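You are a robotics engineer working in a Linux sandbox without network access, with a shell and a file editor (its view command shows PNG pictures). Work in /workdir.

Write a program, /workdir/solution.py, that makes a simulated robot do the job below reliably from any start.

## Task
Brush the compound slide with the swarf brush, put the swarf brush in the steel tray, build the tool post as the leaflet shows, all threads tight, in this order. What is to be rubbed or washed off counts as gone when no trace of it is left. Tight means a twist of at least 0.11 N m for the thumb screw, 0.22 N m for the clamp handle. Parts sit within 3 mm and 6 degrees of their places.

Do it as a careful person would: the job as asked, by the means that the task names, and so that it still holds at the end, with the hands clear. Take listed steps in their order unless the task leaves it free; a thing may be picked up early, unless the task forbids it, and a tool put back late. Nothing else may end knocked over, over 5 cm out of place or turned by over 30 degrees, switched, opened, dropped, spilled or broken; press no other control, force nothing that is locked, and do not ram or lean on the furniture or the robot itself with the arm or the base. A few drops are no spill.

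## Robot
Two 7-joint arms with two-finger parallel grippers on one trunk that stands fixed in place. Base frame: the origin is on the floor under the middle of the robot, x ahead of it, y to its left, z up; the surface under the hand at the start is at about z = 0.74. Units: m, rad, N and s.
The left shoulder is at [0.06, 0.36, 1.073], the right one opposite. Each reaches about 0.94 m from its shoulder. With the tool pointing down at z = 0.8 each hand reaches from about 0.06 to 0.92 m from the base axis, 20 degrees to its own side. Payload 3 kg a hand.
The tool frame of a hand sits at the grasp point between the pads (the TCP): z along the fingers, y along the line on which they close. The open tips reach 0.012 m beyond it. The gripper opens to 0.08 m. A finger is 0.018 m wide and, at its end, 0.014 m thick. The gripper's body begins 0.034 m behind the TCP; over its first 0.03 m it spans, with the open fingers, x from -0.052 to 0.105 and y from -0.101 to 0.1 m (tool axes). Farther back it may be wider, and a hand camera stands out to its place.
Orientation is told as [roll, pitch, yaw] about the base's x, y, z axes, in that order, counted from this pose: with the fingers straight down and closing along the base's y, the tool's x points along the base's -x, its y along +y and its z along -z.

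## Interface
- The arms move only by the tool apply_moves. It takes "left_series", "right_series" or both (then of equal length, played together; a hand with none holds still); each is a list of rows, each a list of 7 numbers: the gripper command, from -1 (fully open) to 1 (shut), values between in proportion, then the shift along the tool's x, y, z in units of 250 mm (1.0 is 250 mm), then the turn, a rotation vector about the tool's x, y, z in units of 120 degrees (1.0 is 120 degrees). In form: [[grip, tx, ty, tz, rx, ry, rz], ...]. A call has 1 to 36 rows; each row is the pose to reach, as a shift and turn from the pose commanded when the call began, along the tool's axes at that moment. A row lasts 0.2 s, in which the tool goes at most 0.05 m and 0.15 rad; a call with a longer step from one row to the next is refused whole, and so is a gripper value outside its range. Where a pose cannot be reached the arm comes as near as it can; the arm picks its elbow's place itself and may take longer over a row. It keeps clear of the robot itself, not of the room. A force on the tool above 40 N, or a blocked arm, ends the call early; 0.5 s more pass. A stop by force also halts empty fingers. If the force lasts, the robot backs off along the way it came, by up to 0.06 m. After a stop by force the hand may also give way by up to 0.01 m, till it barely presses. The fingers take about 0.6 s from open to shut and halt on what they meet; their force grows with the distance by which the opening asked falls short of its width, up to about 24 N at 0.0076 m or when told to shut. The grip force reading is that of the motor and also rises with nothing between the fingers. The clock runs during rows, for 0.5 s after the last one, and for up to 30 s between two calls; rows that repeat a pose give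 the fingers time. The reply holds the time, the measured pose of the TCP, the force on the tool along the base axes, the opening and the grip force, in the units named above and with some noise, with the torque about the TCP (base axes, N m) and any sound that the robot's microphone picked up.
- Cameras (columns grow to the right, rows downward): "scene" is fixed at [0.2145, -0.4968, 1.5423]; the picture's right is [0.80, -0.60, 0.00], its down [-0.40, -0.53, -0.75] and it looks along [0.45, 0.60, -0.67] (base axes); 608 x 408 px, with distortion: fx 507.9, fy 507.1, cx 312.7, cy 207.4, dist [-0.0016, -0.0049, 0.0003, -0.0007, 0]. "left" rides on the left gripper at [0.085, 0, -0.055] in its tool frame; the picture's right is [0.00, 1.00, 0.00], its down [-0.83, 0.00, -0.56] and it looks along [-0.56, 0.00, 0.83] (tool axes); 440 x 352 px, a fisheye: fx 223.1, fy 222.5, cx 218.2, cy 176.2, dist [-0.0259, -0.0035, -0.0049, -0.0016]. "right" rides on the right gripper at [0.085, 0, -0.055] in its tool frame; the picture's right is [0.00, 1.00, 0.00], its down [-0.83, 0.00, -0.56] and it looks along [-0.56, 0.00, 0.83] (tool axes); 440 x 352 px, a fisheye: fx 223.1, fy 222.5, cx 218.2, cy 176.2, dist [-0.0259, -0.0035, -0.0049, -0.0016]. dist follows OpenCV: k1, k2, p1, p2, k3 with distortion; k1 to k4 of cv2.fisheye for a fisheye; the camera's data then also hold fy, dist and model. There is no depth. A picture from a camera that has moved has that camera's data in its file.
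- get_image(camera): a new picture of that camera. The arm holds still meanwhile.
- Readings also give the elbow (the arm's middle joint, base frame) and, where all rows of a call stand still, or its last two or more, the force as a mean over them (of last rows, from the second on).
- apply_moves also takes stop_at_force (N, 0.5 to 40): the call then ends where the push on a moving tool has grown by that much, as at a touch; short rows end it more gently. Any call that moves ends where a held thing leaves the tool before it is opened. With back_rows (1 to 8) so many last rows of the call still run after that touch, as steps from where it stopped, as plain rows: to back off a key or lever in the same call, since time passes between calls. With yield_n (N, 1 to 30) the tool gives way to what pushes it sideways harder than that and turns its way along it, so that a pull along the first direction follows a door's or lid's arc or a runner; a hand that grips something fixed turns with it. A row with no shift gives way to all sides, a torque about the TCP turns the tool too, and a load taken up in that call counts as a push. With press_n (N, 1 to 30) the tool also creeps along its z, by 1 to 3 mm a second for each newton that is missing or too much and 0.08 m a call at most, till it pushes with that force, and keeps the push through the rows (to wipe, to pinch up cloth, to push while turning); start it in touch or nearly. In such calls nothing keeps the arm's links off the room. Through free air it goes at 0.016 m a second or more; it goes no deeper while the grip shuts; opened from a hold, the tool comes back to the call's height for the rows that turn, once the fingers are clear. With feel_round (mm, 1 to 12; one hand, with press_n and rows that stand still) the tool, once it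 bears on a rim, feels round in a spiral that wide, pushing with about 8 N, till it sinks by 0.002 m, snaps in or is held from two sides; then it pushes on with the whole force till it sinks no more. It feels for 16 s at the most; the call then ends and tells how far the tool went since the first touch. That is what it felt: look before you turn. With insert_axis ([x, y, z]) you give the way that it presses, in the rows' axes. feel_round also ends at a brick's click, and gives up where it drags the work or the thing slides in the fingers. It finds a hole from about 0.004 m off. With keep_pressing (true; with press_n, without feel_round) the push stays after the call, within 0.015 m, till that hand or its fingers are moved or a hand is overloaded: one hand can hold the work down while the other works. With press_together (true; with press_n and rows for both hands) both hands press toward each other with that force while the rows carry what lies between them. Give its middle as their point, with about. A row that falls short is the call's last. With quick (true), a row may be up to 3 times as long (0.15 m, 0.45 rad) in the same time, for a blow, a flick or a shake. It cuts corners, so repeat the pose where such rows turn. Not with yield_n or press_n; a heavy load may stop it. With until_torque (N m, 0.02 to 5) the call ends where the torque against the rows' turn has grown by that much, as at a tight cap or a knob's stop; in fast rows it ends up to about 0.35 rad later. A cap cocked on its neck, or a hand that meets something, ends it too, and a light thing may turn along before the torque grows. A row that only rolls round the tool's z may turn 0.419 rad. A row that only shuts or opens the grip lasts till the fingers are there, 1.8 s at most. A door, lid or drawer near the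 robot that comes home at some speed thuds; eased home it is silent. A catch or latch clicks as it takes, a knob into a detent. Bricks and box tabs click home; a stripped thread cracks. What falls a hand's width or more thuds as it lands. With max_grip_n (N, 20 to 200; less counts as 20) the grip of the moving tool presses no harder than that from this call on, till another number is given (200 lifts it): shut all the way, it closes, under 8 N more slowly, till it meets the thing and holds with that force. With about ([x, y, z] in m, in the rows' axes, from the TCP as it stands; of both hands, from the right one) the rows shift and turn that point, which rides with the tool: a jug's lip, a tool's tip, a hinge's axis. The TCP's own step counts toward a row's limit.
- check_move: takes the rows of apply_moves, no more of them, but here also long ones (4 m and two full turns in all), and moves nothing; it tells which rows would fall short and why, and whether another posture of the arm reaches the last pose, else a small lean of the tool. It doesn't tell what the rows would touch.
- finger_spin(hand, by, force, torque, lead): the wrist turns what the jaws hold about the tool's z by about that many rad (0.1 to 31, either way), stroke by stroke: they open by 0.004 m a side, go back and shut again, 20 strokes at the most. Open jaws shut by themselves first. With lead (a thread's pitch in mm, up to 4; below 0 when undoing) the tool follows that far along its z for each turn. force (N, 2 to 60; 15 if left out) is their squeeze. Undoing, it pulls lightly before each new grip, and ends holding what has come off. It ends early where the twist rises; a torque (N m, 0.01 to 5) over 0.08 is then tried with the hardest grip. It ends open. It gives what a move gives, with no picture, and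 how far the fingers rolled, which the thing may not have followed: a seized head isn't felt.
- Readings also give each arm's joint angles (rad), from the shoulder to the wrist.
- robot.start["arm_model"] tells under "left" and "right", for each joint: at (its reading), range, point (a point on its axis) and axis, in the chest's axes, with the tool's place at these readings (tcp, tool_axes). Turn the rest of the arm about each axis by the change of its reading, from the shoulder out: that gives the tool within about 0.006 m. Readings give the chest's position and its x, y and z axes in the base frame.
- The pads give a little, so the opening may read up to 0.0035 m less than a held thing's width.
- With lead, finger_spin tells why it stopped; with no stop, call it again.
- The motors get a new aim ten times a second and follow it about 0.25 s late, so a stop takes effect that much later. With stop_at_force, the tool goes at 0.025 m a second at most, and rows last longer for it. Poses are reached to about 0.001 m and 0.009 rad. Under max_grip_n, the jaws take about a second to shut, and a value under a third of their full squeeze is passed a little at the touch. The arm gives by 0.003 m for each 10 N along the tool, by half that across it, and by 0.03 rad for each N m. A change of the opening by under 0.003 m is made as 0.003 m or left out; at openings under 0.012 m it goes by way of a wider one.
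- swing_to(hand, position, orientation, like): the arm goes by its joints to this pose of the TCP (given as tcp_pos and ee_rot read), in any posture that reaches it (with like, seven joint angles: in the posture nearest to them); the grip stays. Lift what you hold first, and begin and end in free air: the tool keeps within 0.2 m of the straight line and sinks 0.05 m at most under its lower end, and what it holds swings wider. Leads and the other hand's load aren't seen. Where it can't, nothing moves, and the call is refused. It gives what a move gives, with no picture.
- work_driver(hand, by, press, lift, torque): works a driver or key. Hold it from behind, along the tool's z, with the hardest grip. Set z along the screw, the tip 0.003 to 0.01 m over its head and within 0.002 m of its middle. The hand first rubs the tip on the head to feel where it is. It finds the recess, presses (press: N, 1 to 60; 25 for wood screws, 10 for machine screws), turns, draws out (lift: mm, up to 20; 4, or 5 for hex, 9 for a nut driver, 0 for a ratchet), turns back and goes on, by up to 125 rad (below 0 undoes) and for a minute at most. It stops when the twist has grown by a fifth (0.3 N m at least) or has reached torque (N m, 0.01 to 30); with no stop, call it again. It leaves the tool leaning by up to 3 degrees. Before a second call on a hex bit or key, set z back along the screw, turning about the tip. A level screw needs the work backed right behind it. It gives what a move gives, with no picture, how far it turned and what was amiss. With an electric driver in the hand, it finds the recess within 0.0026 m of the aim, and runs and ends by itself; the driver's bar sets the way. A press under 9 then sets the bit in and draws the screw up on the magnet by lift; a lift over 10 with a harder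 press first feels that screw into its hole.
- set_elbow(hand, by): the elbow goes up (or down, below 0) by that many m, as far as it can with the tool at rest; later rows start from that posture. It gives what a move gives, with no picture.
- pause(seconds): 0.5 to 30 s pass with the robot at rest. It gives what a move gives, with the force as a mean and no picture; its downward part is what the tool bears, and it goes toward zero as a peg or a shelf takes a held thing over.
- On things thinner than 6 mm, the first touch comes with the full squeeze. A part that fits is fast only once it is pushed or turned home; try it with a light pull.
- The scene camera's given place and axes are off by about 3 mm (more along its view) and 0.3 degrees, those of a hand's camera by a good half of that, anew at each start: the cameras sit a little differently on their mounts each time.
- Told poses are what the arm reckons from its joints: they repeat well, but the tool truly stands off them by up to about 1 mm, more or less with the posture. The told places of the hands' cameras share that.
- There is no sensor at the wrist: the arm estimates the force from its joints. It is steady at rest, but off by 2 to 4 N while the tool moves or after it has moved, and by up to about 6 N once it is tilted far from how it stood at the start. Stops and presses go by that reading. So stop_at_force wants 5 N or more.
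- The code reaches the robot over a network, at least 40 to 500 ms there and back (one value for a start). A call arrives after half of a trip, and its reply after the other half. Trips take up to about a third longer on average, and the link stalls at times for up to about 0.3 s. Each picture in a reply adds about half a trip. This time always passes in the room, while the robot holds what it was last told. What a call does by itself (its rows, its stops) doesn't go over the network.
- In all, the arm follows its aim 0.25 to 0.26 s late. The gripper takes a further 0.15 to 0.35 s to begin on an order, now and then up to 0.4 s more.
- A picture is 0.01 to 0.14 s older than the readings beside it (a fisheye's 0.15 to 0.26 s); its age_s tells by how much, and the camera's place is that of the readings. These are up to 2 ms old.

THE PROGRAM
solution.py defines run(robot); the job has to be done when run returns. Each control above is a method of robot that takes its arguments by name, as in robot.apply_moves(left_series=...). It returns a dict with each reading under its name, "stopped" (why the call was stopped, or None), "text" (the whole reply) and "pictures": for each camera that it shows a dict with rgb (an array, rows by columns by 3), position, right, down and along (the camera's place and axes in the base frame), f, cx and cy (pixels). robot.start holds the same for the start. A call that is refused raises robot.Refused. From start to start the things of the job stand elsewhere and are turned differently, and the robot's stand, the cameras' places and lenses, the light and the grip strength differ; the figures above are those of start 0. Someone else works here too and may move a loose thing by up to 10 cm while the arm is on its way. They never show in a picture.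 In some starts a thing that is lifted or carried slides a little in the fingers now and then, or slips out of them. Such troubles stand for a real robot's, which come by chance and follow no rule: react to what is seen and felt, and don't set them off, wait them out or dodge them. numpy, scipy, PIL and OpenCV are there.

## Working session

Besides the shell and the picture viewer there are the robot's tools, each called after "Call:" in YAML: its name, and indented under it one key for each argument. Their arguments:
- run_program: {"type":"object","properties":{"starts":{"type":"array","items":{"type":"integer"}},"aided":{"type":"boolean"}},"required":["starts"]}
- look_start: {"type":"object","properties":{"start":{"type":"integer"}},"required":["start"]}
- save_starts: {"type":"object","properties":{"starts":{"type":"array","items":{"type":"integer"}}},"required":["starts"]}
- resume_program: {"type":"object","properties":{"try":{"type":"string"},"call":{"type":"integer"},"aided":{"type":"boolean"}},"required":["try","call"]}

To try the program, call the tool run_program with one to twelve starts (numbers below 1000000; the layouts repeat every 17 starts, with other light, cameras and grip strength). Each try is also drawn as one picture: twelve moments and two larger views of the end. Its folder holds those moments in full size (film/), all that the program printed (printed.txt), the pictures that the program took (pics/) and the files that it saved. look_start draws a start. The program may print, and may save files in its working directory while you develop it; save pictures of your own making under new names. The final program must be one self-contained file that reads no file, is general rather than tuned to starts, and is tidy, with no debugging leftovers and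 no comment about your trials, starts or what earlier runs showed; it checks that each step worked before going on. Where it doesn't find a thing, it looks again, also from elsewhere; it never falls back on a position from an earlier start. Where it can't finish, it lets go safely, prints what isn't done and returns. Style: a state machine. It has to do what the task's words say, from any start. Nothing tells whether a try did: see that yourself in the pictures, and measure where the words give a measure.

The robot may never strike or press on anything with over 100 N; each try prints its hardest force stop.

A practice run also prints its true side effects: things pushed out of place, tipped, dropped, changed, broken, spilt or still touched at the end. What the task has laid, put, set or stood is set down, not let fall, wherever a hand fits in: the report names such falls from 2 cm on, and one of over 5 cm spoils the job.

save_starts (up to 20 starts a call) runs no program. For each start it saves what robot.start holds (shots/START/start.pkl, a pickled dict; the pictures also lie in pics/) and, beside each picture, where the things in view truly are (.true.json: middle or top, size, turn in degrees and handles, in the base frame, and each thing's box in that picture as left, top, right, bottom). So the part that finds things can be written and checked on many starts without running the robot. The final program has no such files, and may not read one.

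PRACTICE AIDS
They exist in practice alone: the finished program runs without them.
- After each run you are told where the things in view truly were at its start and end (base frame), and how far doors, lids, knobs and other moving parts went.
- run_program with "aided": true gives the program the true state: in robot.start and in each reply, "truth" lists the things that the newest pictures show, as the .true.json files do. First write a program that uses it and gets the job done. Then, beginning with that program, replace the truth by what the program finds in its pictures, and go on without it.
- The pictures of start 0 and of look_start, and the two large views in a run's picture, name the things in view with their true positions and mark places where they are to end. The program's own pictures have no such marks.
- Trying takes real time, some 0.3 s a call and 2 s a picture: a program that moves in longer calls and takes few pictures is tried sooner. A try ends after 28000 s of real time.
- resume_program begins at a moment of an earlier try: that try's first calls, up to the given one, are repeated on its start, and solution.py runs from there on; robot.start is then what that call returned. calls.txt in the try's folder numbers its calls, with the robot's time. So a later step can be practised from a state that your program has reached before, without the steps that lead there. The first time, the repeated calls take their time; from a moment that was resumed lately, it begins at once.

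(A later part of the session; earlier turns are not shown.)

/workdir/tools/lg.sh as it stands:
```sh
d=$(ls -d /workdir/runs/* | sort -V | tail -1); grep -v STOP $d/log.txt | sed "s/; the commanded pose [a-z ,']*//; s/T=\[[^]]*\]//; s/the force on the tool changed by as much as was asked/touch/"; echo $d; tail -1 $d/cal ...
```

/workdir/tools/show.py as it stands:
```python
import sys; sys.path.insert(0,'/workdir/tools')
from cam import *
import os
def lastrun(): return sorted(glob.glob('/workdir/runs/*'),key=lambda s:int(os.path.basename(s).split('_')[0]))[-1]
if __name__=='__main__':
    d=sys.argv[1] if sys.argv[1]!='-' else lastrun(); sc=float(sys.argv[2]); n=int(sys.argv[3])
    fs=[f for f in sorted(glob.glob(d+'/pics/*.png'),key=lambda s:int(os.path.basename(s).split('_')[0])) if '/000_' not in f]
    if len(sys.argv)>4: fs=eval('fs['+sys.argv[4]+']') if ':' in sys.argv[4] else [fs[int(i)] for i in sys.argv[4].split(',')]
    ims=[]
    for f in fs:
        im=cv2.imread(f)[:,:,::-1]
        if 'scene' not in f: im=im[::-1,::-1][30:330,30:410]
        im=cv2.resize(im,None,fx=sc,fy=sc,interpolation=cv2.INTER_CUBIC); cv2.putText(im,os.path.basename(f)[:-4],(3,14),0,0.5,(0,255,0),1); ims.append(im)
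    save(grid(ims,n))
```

Call:
resume_program:
  try: "015_start0"
  call: 195
  aided: true

```text
start 0: the program ran to its end; ended at 753 s after 100 calls; force stops 0; side effects: post screw on the floor; picture: runs/016_start0/film.png
truly, at the start (base frame, m): swarf brush middle [0.66, 0.3, 0.768], turned -90.0 degrees; compound slide middle [0.77, 0.074, 0.803], turned -90.0 degrees; post tray top [0.745, 0.437, 0.759], turned -90.0 degrees; index pin middle [0.626, -0.073, 0.765], turned -56.0 degrees; centre sleeve middle [0.771, -0.24, 0.776], turned 130.0 degrees; tool turret middle [0.853, 0.29, 0.776], turned -174.0 degrees; blue turning tool middle [0.783, 0.347, 0.768], turned -90.0 degrees; red turning tool middle [0.782, -0.085, 0.768], turned 90.0 degrees; thrust washer middle [0.66, -0.143, 0.764], turned -90.0 degrees; spacing collar middle [0.66, -0.232, 0.762], turned -120.0 degrees; thumb screw middle [0.871, -0.027, 0.762], turned -71.0 degrees; thumb screw middle [0.599, -0.172, 0.756], turned 123.0 degrees; thumb screw middle [0.628, 0.019, 0.762], turned 149.0 degrees; thumb screw middle [0.749, 0.269, 0.762], turned 117.0 degrees; clamp handle middle [0.8, -0.16, 0.781], turned 0.0 degrees; green brush bristles middle [0.66, 0.199, 0.769], turned to 0.6 degrees (shut 0.0, open 50.0)
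truly, at the end (base frame, m): swarf brush middle [0.66, 0.301, 0.768], turned -90.0 degrees; compound slide middle [0.77, 0.075, 0.803], turned -90.0 degrees; post tray top [0.745, 0.437, 0.759], turned -90.0 degrees; tool turret middle [0.77, 0.135, 0.802], turned 177.0 degrees; blue turning tool middle [0.776, 0.158, 0.798], turned -92.0 degrees; red turning tool middle [0.782, -0.085, 0.768], turned 90.0 degrees; thrust washer middle [0.77, 0.135, 0.825], turned -90.0 degrees; spacing collar middle [0.77, 0.136, 0.834], turned -79.0 degrees; thumb screw middle [0.871, -0.026, 0.762], turned -71.0 degrees; thumb screw middle [0.628, 0.019, 0.762], turned 149.0 degrees; thumb screw middle [0.749, 0.159, 0.825], turned 74.0 degrees; clamp handle middle [0.74, 0.147, 0.872], turned 158.0 degrees; tool post board middle [0.745, 0.115, 0.755], turned -90.0 degrees; green brush bristles middle [0.66, 0.199, 0.769], turned to 0.6 degrees (shut 0.0, open 50.0); leaflet middle [1.011, 0.062, 0.873], turned -87.0 degrees; steel tray middle [0.745, 0.437, 0.764], turned -90.0 degrees
truly, parts that move: green brush bristles turns from 0 (shut) to 50 (open) degrees: 0.6 at the start, 0.6 to 0.6 on the way, 0.6 at the end
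```

```bash
cd /workdir; sh tools/lg.sh | sed 's/ff=[0-9.]*//; s/, None//'; python3 tools/show.py - 1.0 4 -4:
```

```text
touch handle t=573.0 p=[0.6598, -0.091, 0.7919] rot=[0.0, -0.152, 0.0] F=[0.4, 1.4, 0.5]  open=0.026   [([0.694, -0.092, 0.783], 0.0, 3)]
open t=574.6 p=[0.6597, -0.0909, 0.7906] rot=[0.0, -0.152, 0.0] F=[0.9, 1.5, 0.8]  open=0.0499   [([0.699, -0.092, 0.776], -1.0, 15)]
pick collar t=592.0 p=[0.66, -0.1979, 0.7732] rot=[0.0, -0.208, -0.697] F=[1.0, -1.5, 0.1]  open=0.0232   [([0.66, -0.198, 0.762], -120.0, 0)]
touch collar t=602.1 p=[0.7705, 0.1353, 0.8453] rot=[0.0, -0.21, 0.004] F=[-0.8, -0.3, 1.1]  open=0.0232  stopped in row 16 (left hand): touch[([0.771, 0.135, 0.834], -80.0, 0)]
open t=603.7 p=[0.7705, 0.1353, 0.8453] rot=[0.0, -0.208, 0.004] F=[-0.8, -0.2, 0.8]  open=0.0343   [([0.771, 0.135, 0.834], -80.0, 0)]
([0.699, -0.092, 0.776], -1.0, 15)
pick handle t=616.3 p=[0.6694, -0.0909, 0.7917] rot=[0.002, 0.26, -0.019] F=[0.1, 0.3, -0.1]  open=0.0265   [([0.699, -0.092, 0.776], -2.0, 15)]
touch handle t=624.4 p=[0.7717, 0.1345, 0.8838] rot=[-0.002, 0.007, -0.005] F=[0.4, 1.4, -2.3]  open=0.0265  stopped in row 8 (left hand): touch[([0.804, 0.134, 0.876], -1.0, 2)]
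feel t=633.2 p=[0.7701, 0.1349, 0.8829] rot=[-0.007, -0.014, 0.003] F=[1.5, -0.7, -2.3]  open=0.0265  the left tool went since the first touch: [-0.0015, 0.0004, -0.0008] | stopped in row 3 (left hand): it sank and bears again, or is held from two sides[([0.803, 0.135, 0.875], 0.0, 0)]
0 1 t=635.1 p=[0.77, 0.1346, 0.8826] rot=[0.002, -0.004, -1.573] F=[-1.7, -2.6, -0.6]  open=0.0262   0.0 [([0.77, 0.102, 0.875], -91.0, 0)]
0 2 t=638.4 p=[0.7698, 0.1349, 0.8819] rot=[0.003, 0.002, 3.142] F=[-0.9, -0.6, -0.5]  open=0.0262   0.11 [([0.737, 0.135, 0.874], 180.0, 0)]
[([0.737, 0.135, 0.874], 180.0, 0)]
1 1 t=651.5 p=[0.7703, 0.1343, 0.8815] rot=[0.0, 0.0, -1.581] F=[-1.6, -1.5, 0.2]  open=0.0265   0.13 [([0.77, 0.168, 0.874], 89.0, 0)]
1 2 t=654.8 p=[0.7697, 0.1351, 0.8809] rot=[-0.002, -0.005, 3.135] F=[-4.9, 0.4, 0.1]  open=0.0265   -0.07 [([0.803, 0.135, 0.873], 0.0, 0)]
[([0.803, 0.135, 0.873], -1.0, 0)]
2 1 t=668.8 p=[0.7704, 0.1348, 0.8808] rot=[0.0, 0.0, -1.576] F=[-2.2, -0.9, -0.4]  open=0.0262   0.13 [([0.77, 0.102, 0.873], -91.0, 0)]
2 2 t=672.0 p=[0.7701, 0.1353, 0.8803] rot=[0.0, -0.005, 3.14] F=[-4.5, -0.8, 0.6]  open=0.0262   -0.07 [([0.737, 0.136, 0.872], 179.0, 0)]
[([0.737, 0.136, 0.872], 179.0, 0)]
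3 1 t=685.5 p=[0.7707, 0.1358, 0.8968] rot=[0.004, 0.002, -1.565] F=[-0.2, -1.0, -1.3]  open=0.0   -0.01 [([0.737, 0.136, 0.872], 179.0, 0)]
3 2 t=688.7 p=[0.7705, 0.1356, 0.897] rot=[-0.002, 0.009, 3.135] F=[-0.6, 0.0, -0.2]  open=0.0   -0.01 [([0.737, 0.136, 0.872], 179.0, 0)]
[([0.737, 0.136, 0.872], 179.0, 0)]
4 1 t=702.1 p=[0.7715, 0.1353, 0.8965] rot=[0.002, -0.004, -1.573] F=[0.4, -0.2, 0.0]  open=0.0   0.19 [([0.737, 0.136, 0.872], 179.0, 0)]
4 2 t=705.3 p=[0.7711, 0.1356, 0.8963] rot=[0.0, 0.005, 3.138] F=[0.2, 0.2, -0.4]  open=0.0   0.01 [([0.737, 0.136, 0.872], 179.0, 0)]
[([0.737, 0.136, 0.872], 179.0, 0)]
5 1 t=718.5 p=[0.7712, 0.1355, 0.8957] rot=[0.007, 0.002, -1.572] F=[-2.1, 0.9, -0.2]  open=0.0   0.04 [([0.737, 0.136, 0.872], 179.0, 0)]
5 2 t=721.7 p=[0.771, 0.1352, 0.8957] rot=[-0.002, 0.007, 3.136] F=[0.4, -1.2, 1.4]  open=0.0   0.1 [([0.737, 0.138, 0.872], 176.0, 0)]
[([0.737, 0.137, 0.872], 177.0, 0)]
6 1 t=734.9 p=[0.7709, 0.135, 0.8956] rot=[0.005, 0.004, -1.574] F=[-2.5, -0.9, 2.4]  open=0.0   0.01 [([0.738, 0.141, 0.872], 169.0, 0)]
6 2 t=738.1 p=[0.771, 0.1353, 0.8955] rot=[0.003, 0.005, 3.138] F=[-1.9, -2.0, 1.3]  open=0.0   0.03 [([0.739, 0.147, 0.872], 159.0, 0)]
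[([0.739, 0.147, 0.872], 159.0, 0)]
/workdir/runs/016_start0
295 752.3 s get_image
```

View /workdir/view/a.png

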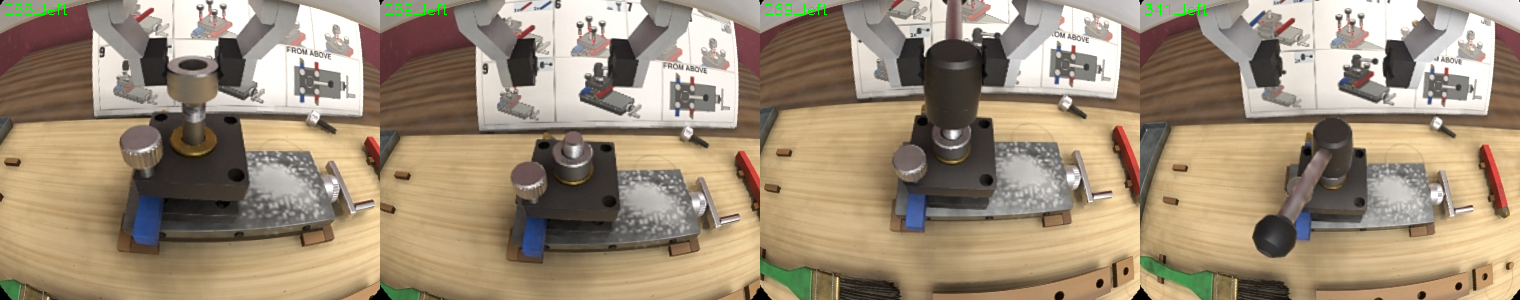

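```bash
cd /workdir; ls
```

```text
pics
runs
shots
solution.py
start0
tools
view
```

```bash
cd /workdir; cat tools/cam.py tools/mv.py tools/ex.py tools/show.py tools/lg.sh tools/truth.py
```

```text
import numpy as np, cv2
class Cam:
    def __init__(s,p):
        s.pos=np.array(p['position'],float); s.R=np.array([p['right'],p['down'],p['along']],float).T
        u,_,vt=np.linalg.svd(s.R); s.R=u@vt
        s.f=np.array([p['f'],p.get('fy',p['f'])]); s.c=np.array([p['cx'],p['cy']]); s.d=np.array(p['dist']); s.fish=p['model']=='fisheye'; s.rgb=p.get('rgb')
    def project(s,P):
        q=(np.asarray(P,float)-s.pos)@s.R
        if s.fish:
            r=np.hypot(q[...,0],q[...,1])+1e-12; t=np.arctan2(r,q[...,2]); t2=t*t
            td=t*(1+t2*(s.d[0]+t2*(s.d[1]+t2*(s.d[2]+t2*s.d[3]))))
            return q[...,:2]*(td/r)[...,None]*s.f+s.c
        x=q[...,:2]/q[...,2:]; r2=(x*x).sum(-1,keepdims=True)
        return x*(1+s.d[0]*r2+s.d[1]*r2*r2)*s.f+s.c
    def ray(s,uv):
        x=(np.asarray(uv,float)-s.c)/s.f
        if s.fish:
            td=np.hypot(x[...,0],x[...,1])+1e-12; t=td.copy()
            for _ in range(8):
                t2=t*t; t=td/(1+t2*(s.d[0]+t2*(s.d[1]+t2*(s.d[2]+t2*s.d[3]))))
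            q=np.concatenate([x*(np.sin(t)/td)[...,None],np.cos(t)[...,None]],-1)
        else:
            y=x.copy()
            for _ in range(5):
                r2=(y*y).sum(-1,keepdims=True); y=x/(1+s.d[0]*r2+s.d[1]*r2*r2)
            q=np.concatenate([y,np.ones_like(y[...,:1])],-1); q/=np.linalg.norm(q,axis=-1,keepdims=True)
        return q@s.R.T
    def on_z(s,uv,z):
        r=s.ray(uv); return s.pos+r*((z-s.pos[2])/r[...,2])[...,None]
def tri(pairs):
    A=np.zeros((3,3)); b=np.zeros(3)
    for c,uv in pairs:
        r=c.ray(uv); M=np.eye(3)-np.outer(r,r); A+=M; b+=M@c.pos
    return np.linalg.solve(A,b)
import json,glob
def load(f):
    p=json.load(open(f.replace('.png','.json'))); p['rgb']=cv2.imread(f)[:,:,::-1].copy(); return Cam(p)
def ortho(c,origin,u,v,w,h,res,interp=cv2.INTER_CUBIC):
    a,b=np.meshgrid((np.arange(w)-w/2+.5)*res,(np.arange(h)-h/2+.5)*res)
    P=np.asarray(origin)+a[...,None]*np.asarray(u)+b[...,None]*np.asarray(v)
    uv=c.project(P).astype(np.float32)
    return cv2.remap(c.rgb,uv[...,0],uv[...,1],interp)
def grid(ims,n):
    ims=list(ims); h=max(i.shape[0] for i in ims); w=max(i.shape[1] for i in ims)
    ims=[np.pad(i,((0,h-i.shape[0]),(0,w-i.shape[1]),(0,0))) for i in ims]
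    while len(ims)%n: ims.append(ims[0]*0)
    return np.vstack([np.hstack(ims[i:i+n]) for i in range(0,len(ims),n)])
def save(im,name='a'): cv2.imwrite(f'/workdir/view/{name}.png',np.ascontiguousarray(im[:,:,::-1]))
import numpy as np
from scipy.spatial.transform import Rotation as Rot
R0=np.diag([-1.,1,-1])
D=np.radians
def rpy(r,p,y): return Rot.from_euler('xyz',[r,p,y]).as_matrix()@R0
def torpy(R): return Rot.from_matrix(R@R0).as_euler('xyz')
def at(c,R): return np.array(c)-R@np.array([0.085,0,-0.055])
def notes(r): return ' | '.join(l for l in r['text'].split('\n') if not l.startswith(('left_','right_','chest','time')) and 'joints allow' not in l)
class Arm:
    def __init__(s,robot,side):
        s.robot=robot; s.side=side; s.grip=-1. if robot.start[side+'_opening']>0.075 else 1.; s.sync(robot.start)
    def sync(s,r):
        s.last=r; s.p=np.array(r[s.side+'_tcp_pos']); s.R=rpy(*r[s.side+'_ee_rot'])
    def rows(s,p,R,step=0.04,turn=0.13):
        d=s.R.T@(np.asarray(p)-s.p); w=Rot.from_matrix(s.R.T@R).as_rotvec()
        n=max(1,int(np.ceil(max(np.linalg.norm(d)/step,np.linalg.norm(w)/turn))))
        return [[float(v) for v in [s.grip,*(d*k/n/0.25),*(w*k/n/np.radians(120))]] for k in range(1,n+1)]
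    def check(s,p,R=None):
        R=s.R if R is None else R
        return s.robot.check_move(**{s.side+'_series':s.rows(p,R,0.1,0.3)})
    def go(s,p,R=None,step=0.04,turn=0.13,**kw):
        R=s.R if R is None else R
        while True:
            rows=s.rows(p,R,step,turn); part=rows[:36]
            r=s.robot.apply_moves(**{s.side+'_series':part},**kw); s.last=r
            if r['stopped']: log('STOP',notes(r)); s.sync(r); return r
            e=np.array(part[-1]); s.p=s.p+s.R@e[1:4]*0.25; s.R=s.R@Rot.from_rotvec(e[4:]*np.radians(120)).as_matrix()
            if np.linalg.norm(s.p-r[s.side+'_tcp_pos'])>0.006: log('SHORT',notes(r),s.p,r[s.side+'_tcp_pos'],r[s.side+'_joint angles']); s.sync(r); return r
            if len(rows)<=36: return r
    def pic(s): return s.robot.get_image(camera=s.side)
    def hold(s,g,n=1,**kw):
        s.grip=g; r=s.robot.apply_moves(**{s.side+'_series':[[float(g),0,0,0,0,0,0]]*n},**kw); s.last=r
        if r['stopped'] or 'press_n' in kw: s.sync(r)
        return r
    def open_to(s,w): return s.hold(1-2*w/0.08,2)
    def st(s,r=None):
        r=r or s.last; k=s.side
        return f"t={r['time']} p={r[k+'_tcp_pos']} rot={r[k+'_ee_rot']} F={r[k+'_force']} T={r[k+'_wrist_torque']} open={r[k+'_opening']} ff={r[k+'_finger_force']} {notes(r)}"
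def tru(r,name): return [(t['centre'],t.get('yaw'),t.get('tilt'),t.get('now')) for t in r.get('truth',{}).get('things',[]) if name in t['name'] and 'centre' in t] if isinstance(r.get('truth'),dict) else [(t['centre'],t.get('yaw'),t.get('tilt'),t.get('now')) for t in r.get('truth',[]) if name in t['name'] and 'centre' in t]
def T(p,R=np.eye(3)):
    M=np.eye(4); M[:3,:3]=R; M[:3,3]=p; return M
def rot(ax,a): return Rot.from_euler(ax,a,degrees=True).as_matrix()
inv=np.linalg.inv
def goT(A,M,**k): return A.go(M[:3,3],M[:3,:3],**k)
_f=open('log.txt','w')
def log(*a): print(*a,file=_f,flush=True)
def path(A,Ms,**k):
    rows=[]
    for M in Ms:
        d=A.R.T@(M[:3,3]-A.p); w=Rot.from_matrix(A.R.T@M[:3,:3]).as_rotvec()
        rows.append([float(v) for v in [A.grip,*(d/0.25),*(w/D(120))]])
    r=A.robot.apply_moves(**{A.side+'_series':rows},**k); A.last=r
    if r['stopped'] or 'press_n' in k: A.sync(r)
    else: A.p=Ms[-1][:3,3].copy(); A.R=Ms[-1][:3,:3].copy()
    return r
from mv import *
def pick(A,p,R,w,name,up=0.13):
    p=np.array(p); A.go([A.p[0],A.p[1],max(A.p[2],0.9)]); A.go([p[0],p[1],0.9],R); A.go(p+[0,0,0.05],R); A.open_to(w); A.go(p,step=0.01,stop_at_force=8); A.hold(1); log('pick',name,A.st(),near(A,name)); A.go(p+[0,0,up],step=0.03)
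def near(A,name): return sorted(tru(A.last,name),key=lambda t:np.linalg.norm(np.array(t[0])-A.p))[:1]
def ins(A,p,R,h,name,w,F=10,feel=4,rel=True):
    p=np.array(p); A.go([p[0],p[1],max(A.p[2],p[2]+h+0.02)],R); A.go(p+[0,0,h+0.003],R,step=0.01); A.pic()
    r=A.go(p-[0,0,0.002],step=0.002,stop_at_force=5); log('touch',name,A.st(),near(A,name))
    if feel and A.p[2]>p[2]+0.0015: r=A.hold(1,3,press_n=F,feel_round=feel,insert_axis=[float(v) for v in A.R.T@[0,0,-1]]); log('feel',A.st(),near(A,name))
    if rel: A.open_to(w); log('open',A.st(),near(A,name)); A.go([A.p[0],A.p[1],0.9],step=0.02); A.pic()
def swing(A,p,R):
    r=A.robot.swing_to(hand=A.side,position=[float(v) for v in p],orientation=[float(v) for v in torpy(R)]); A.sync(r); log('swing',A.st(),r[A.side+'_joint angles'])
import sys; sys.path.insert(0,'/workdir/tools')
from cam import *
import os
def lastrun(): return sorted(glob.glob('/workdir/runs/*'),key=lambda s:int(os.path.basename(s).split('_')[0]))[-1]
if __name__=='__main__':
    d=sys.argv[1] if sys.argv[1]!='-' else lastrun(); sc=float(sys.argv[2]); n=int(sys.argv[3])
    fs=[f for f in sorted(glob.glob(d+'/pics/*.png'),key=lambda s:int(os.path.basename(s).split('_')[0])) if '/000_' not in f]
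    if len(sys.argv)>4: fs=eval('fs['+sys.argv[4]+']') if ':' in sys.argv[4] else [fs[int(i)] for i in sys.argv[4].split(',')]
    ims=[]
    for f in fs:
        im=cv2.imread(f)[:,:,::-1]
        if 'scene' not in f: im=im[::-1,::-1][30:330,30:410]
        im=cv2.resize(im,None,fx=sc,fy=sc,interpolation=cv2.INTER_CUBIC); cv2.putText(im,os.path.basename(f)[:-4],(3,14),0,0.5,(0,255,0),1); ims.append(im)
    save(grid(ims,n))
d=$(ls -d /workdir/runs/* | sort -V | tail -1); grep -v STOP $d/log.txt | sed "s/; the commanded pose [a-z ,']*//; s/T=\[[^]]*\]//; s/the force on the tool changed by as much as was asked/touch/"; echo $d; tail -1 $d/calls.txt
import json,sys
def things(s):
    out=[]
    for c in ['scene','left','right']:
        for t in json.load(open(f'/workdir/shots/{s}/pics/000_{c}.true.json'))['things']:
            k=(t['name'],tuple(t.get('centre',t.get('top'))))
            if k not in [(a['name'],tuple(a.get('centre',a.get('top')))) for a in out]: out.append(t)
    return out
if __name__=='__main__':
    names={}
    for s in range(17):
        for t in things(s):
            names.setdefault(t['name'],[]).append((s,t))
    for n,l in names.items():
        print(n)
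        for s,t in l: print('  ',s,t.get('centre',t.get('top')),t.get('size'),t.get('yaw'),t.get('tilt'))
```

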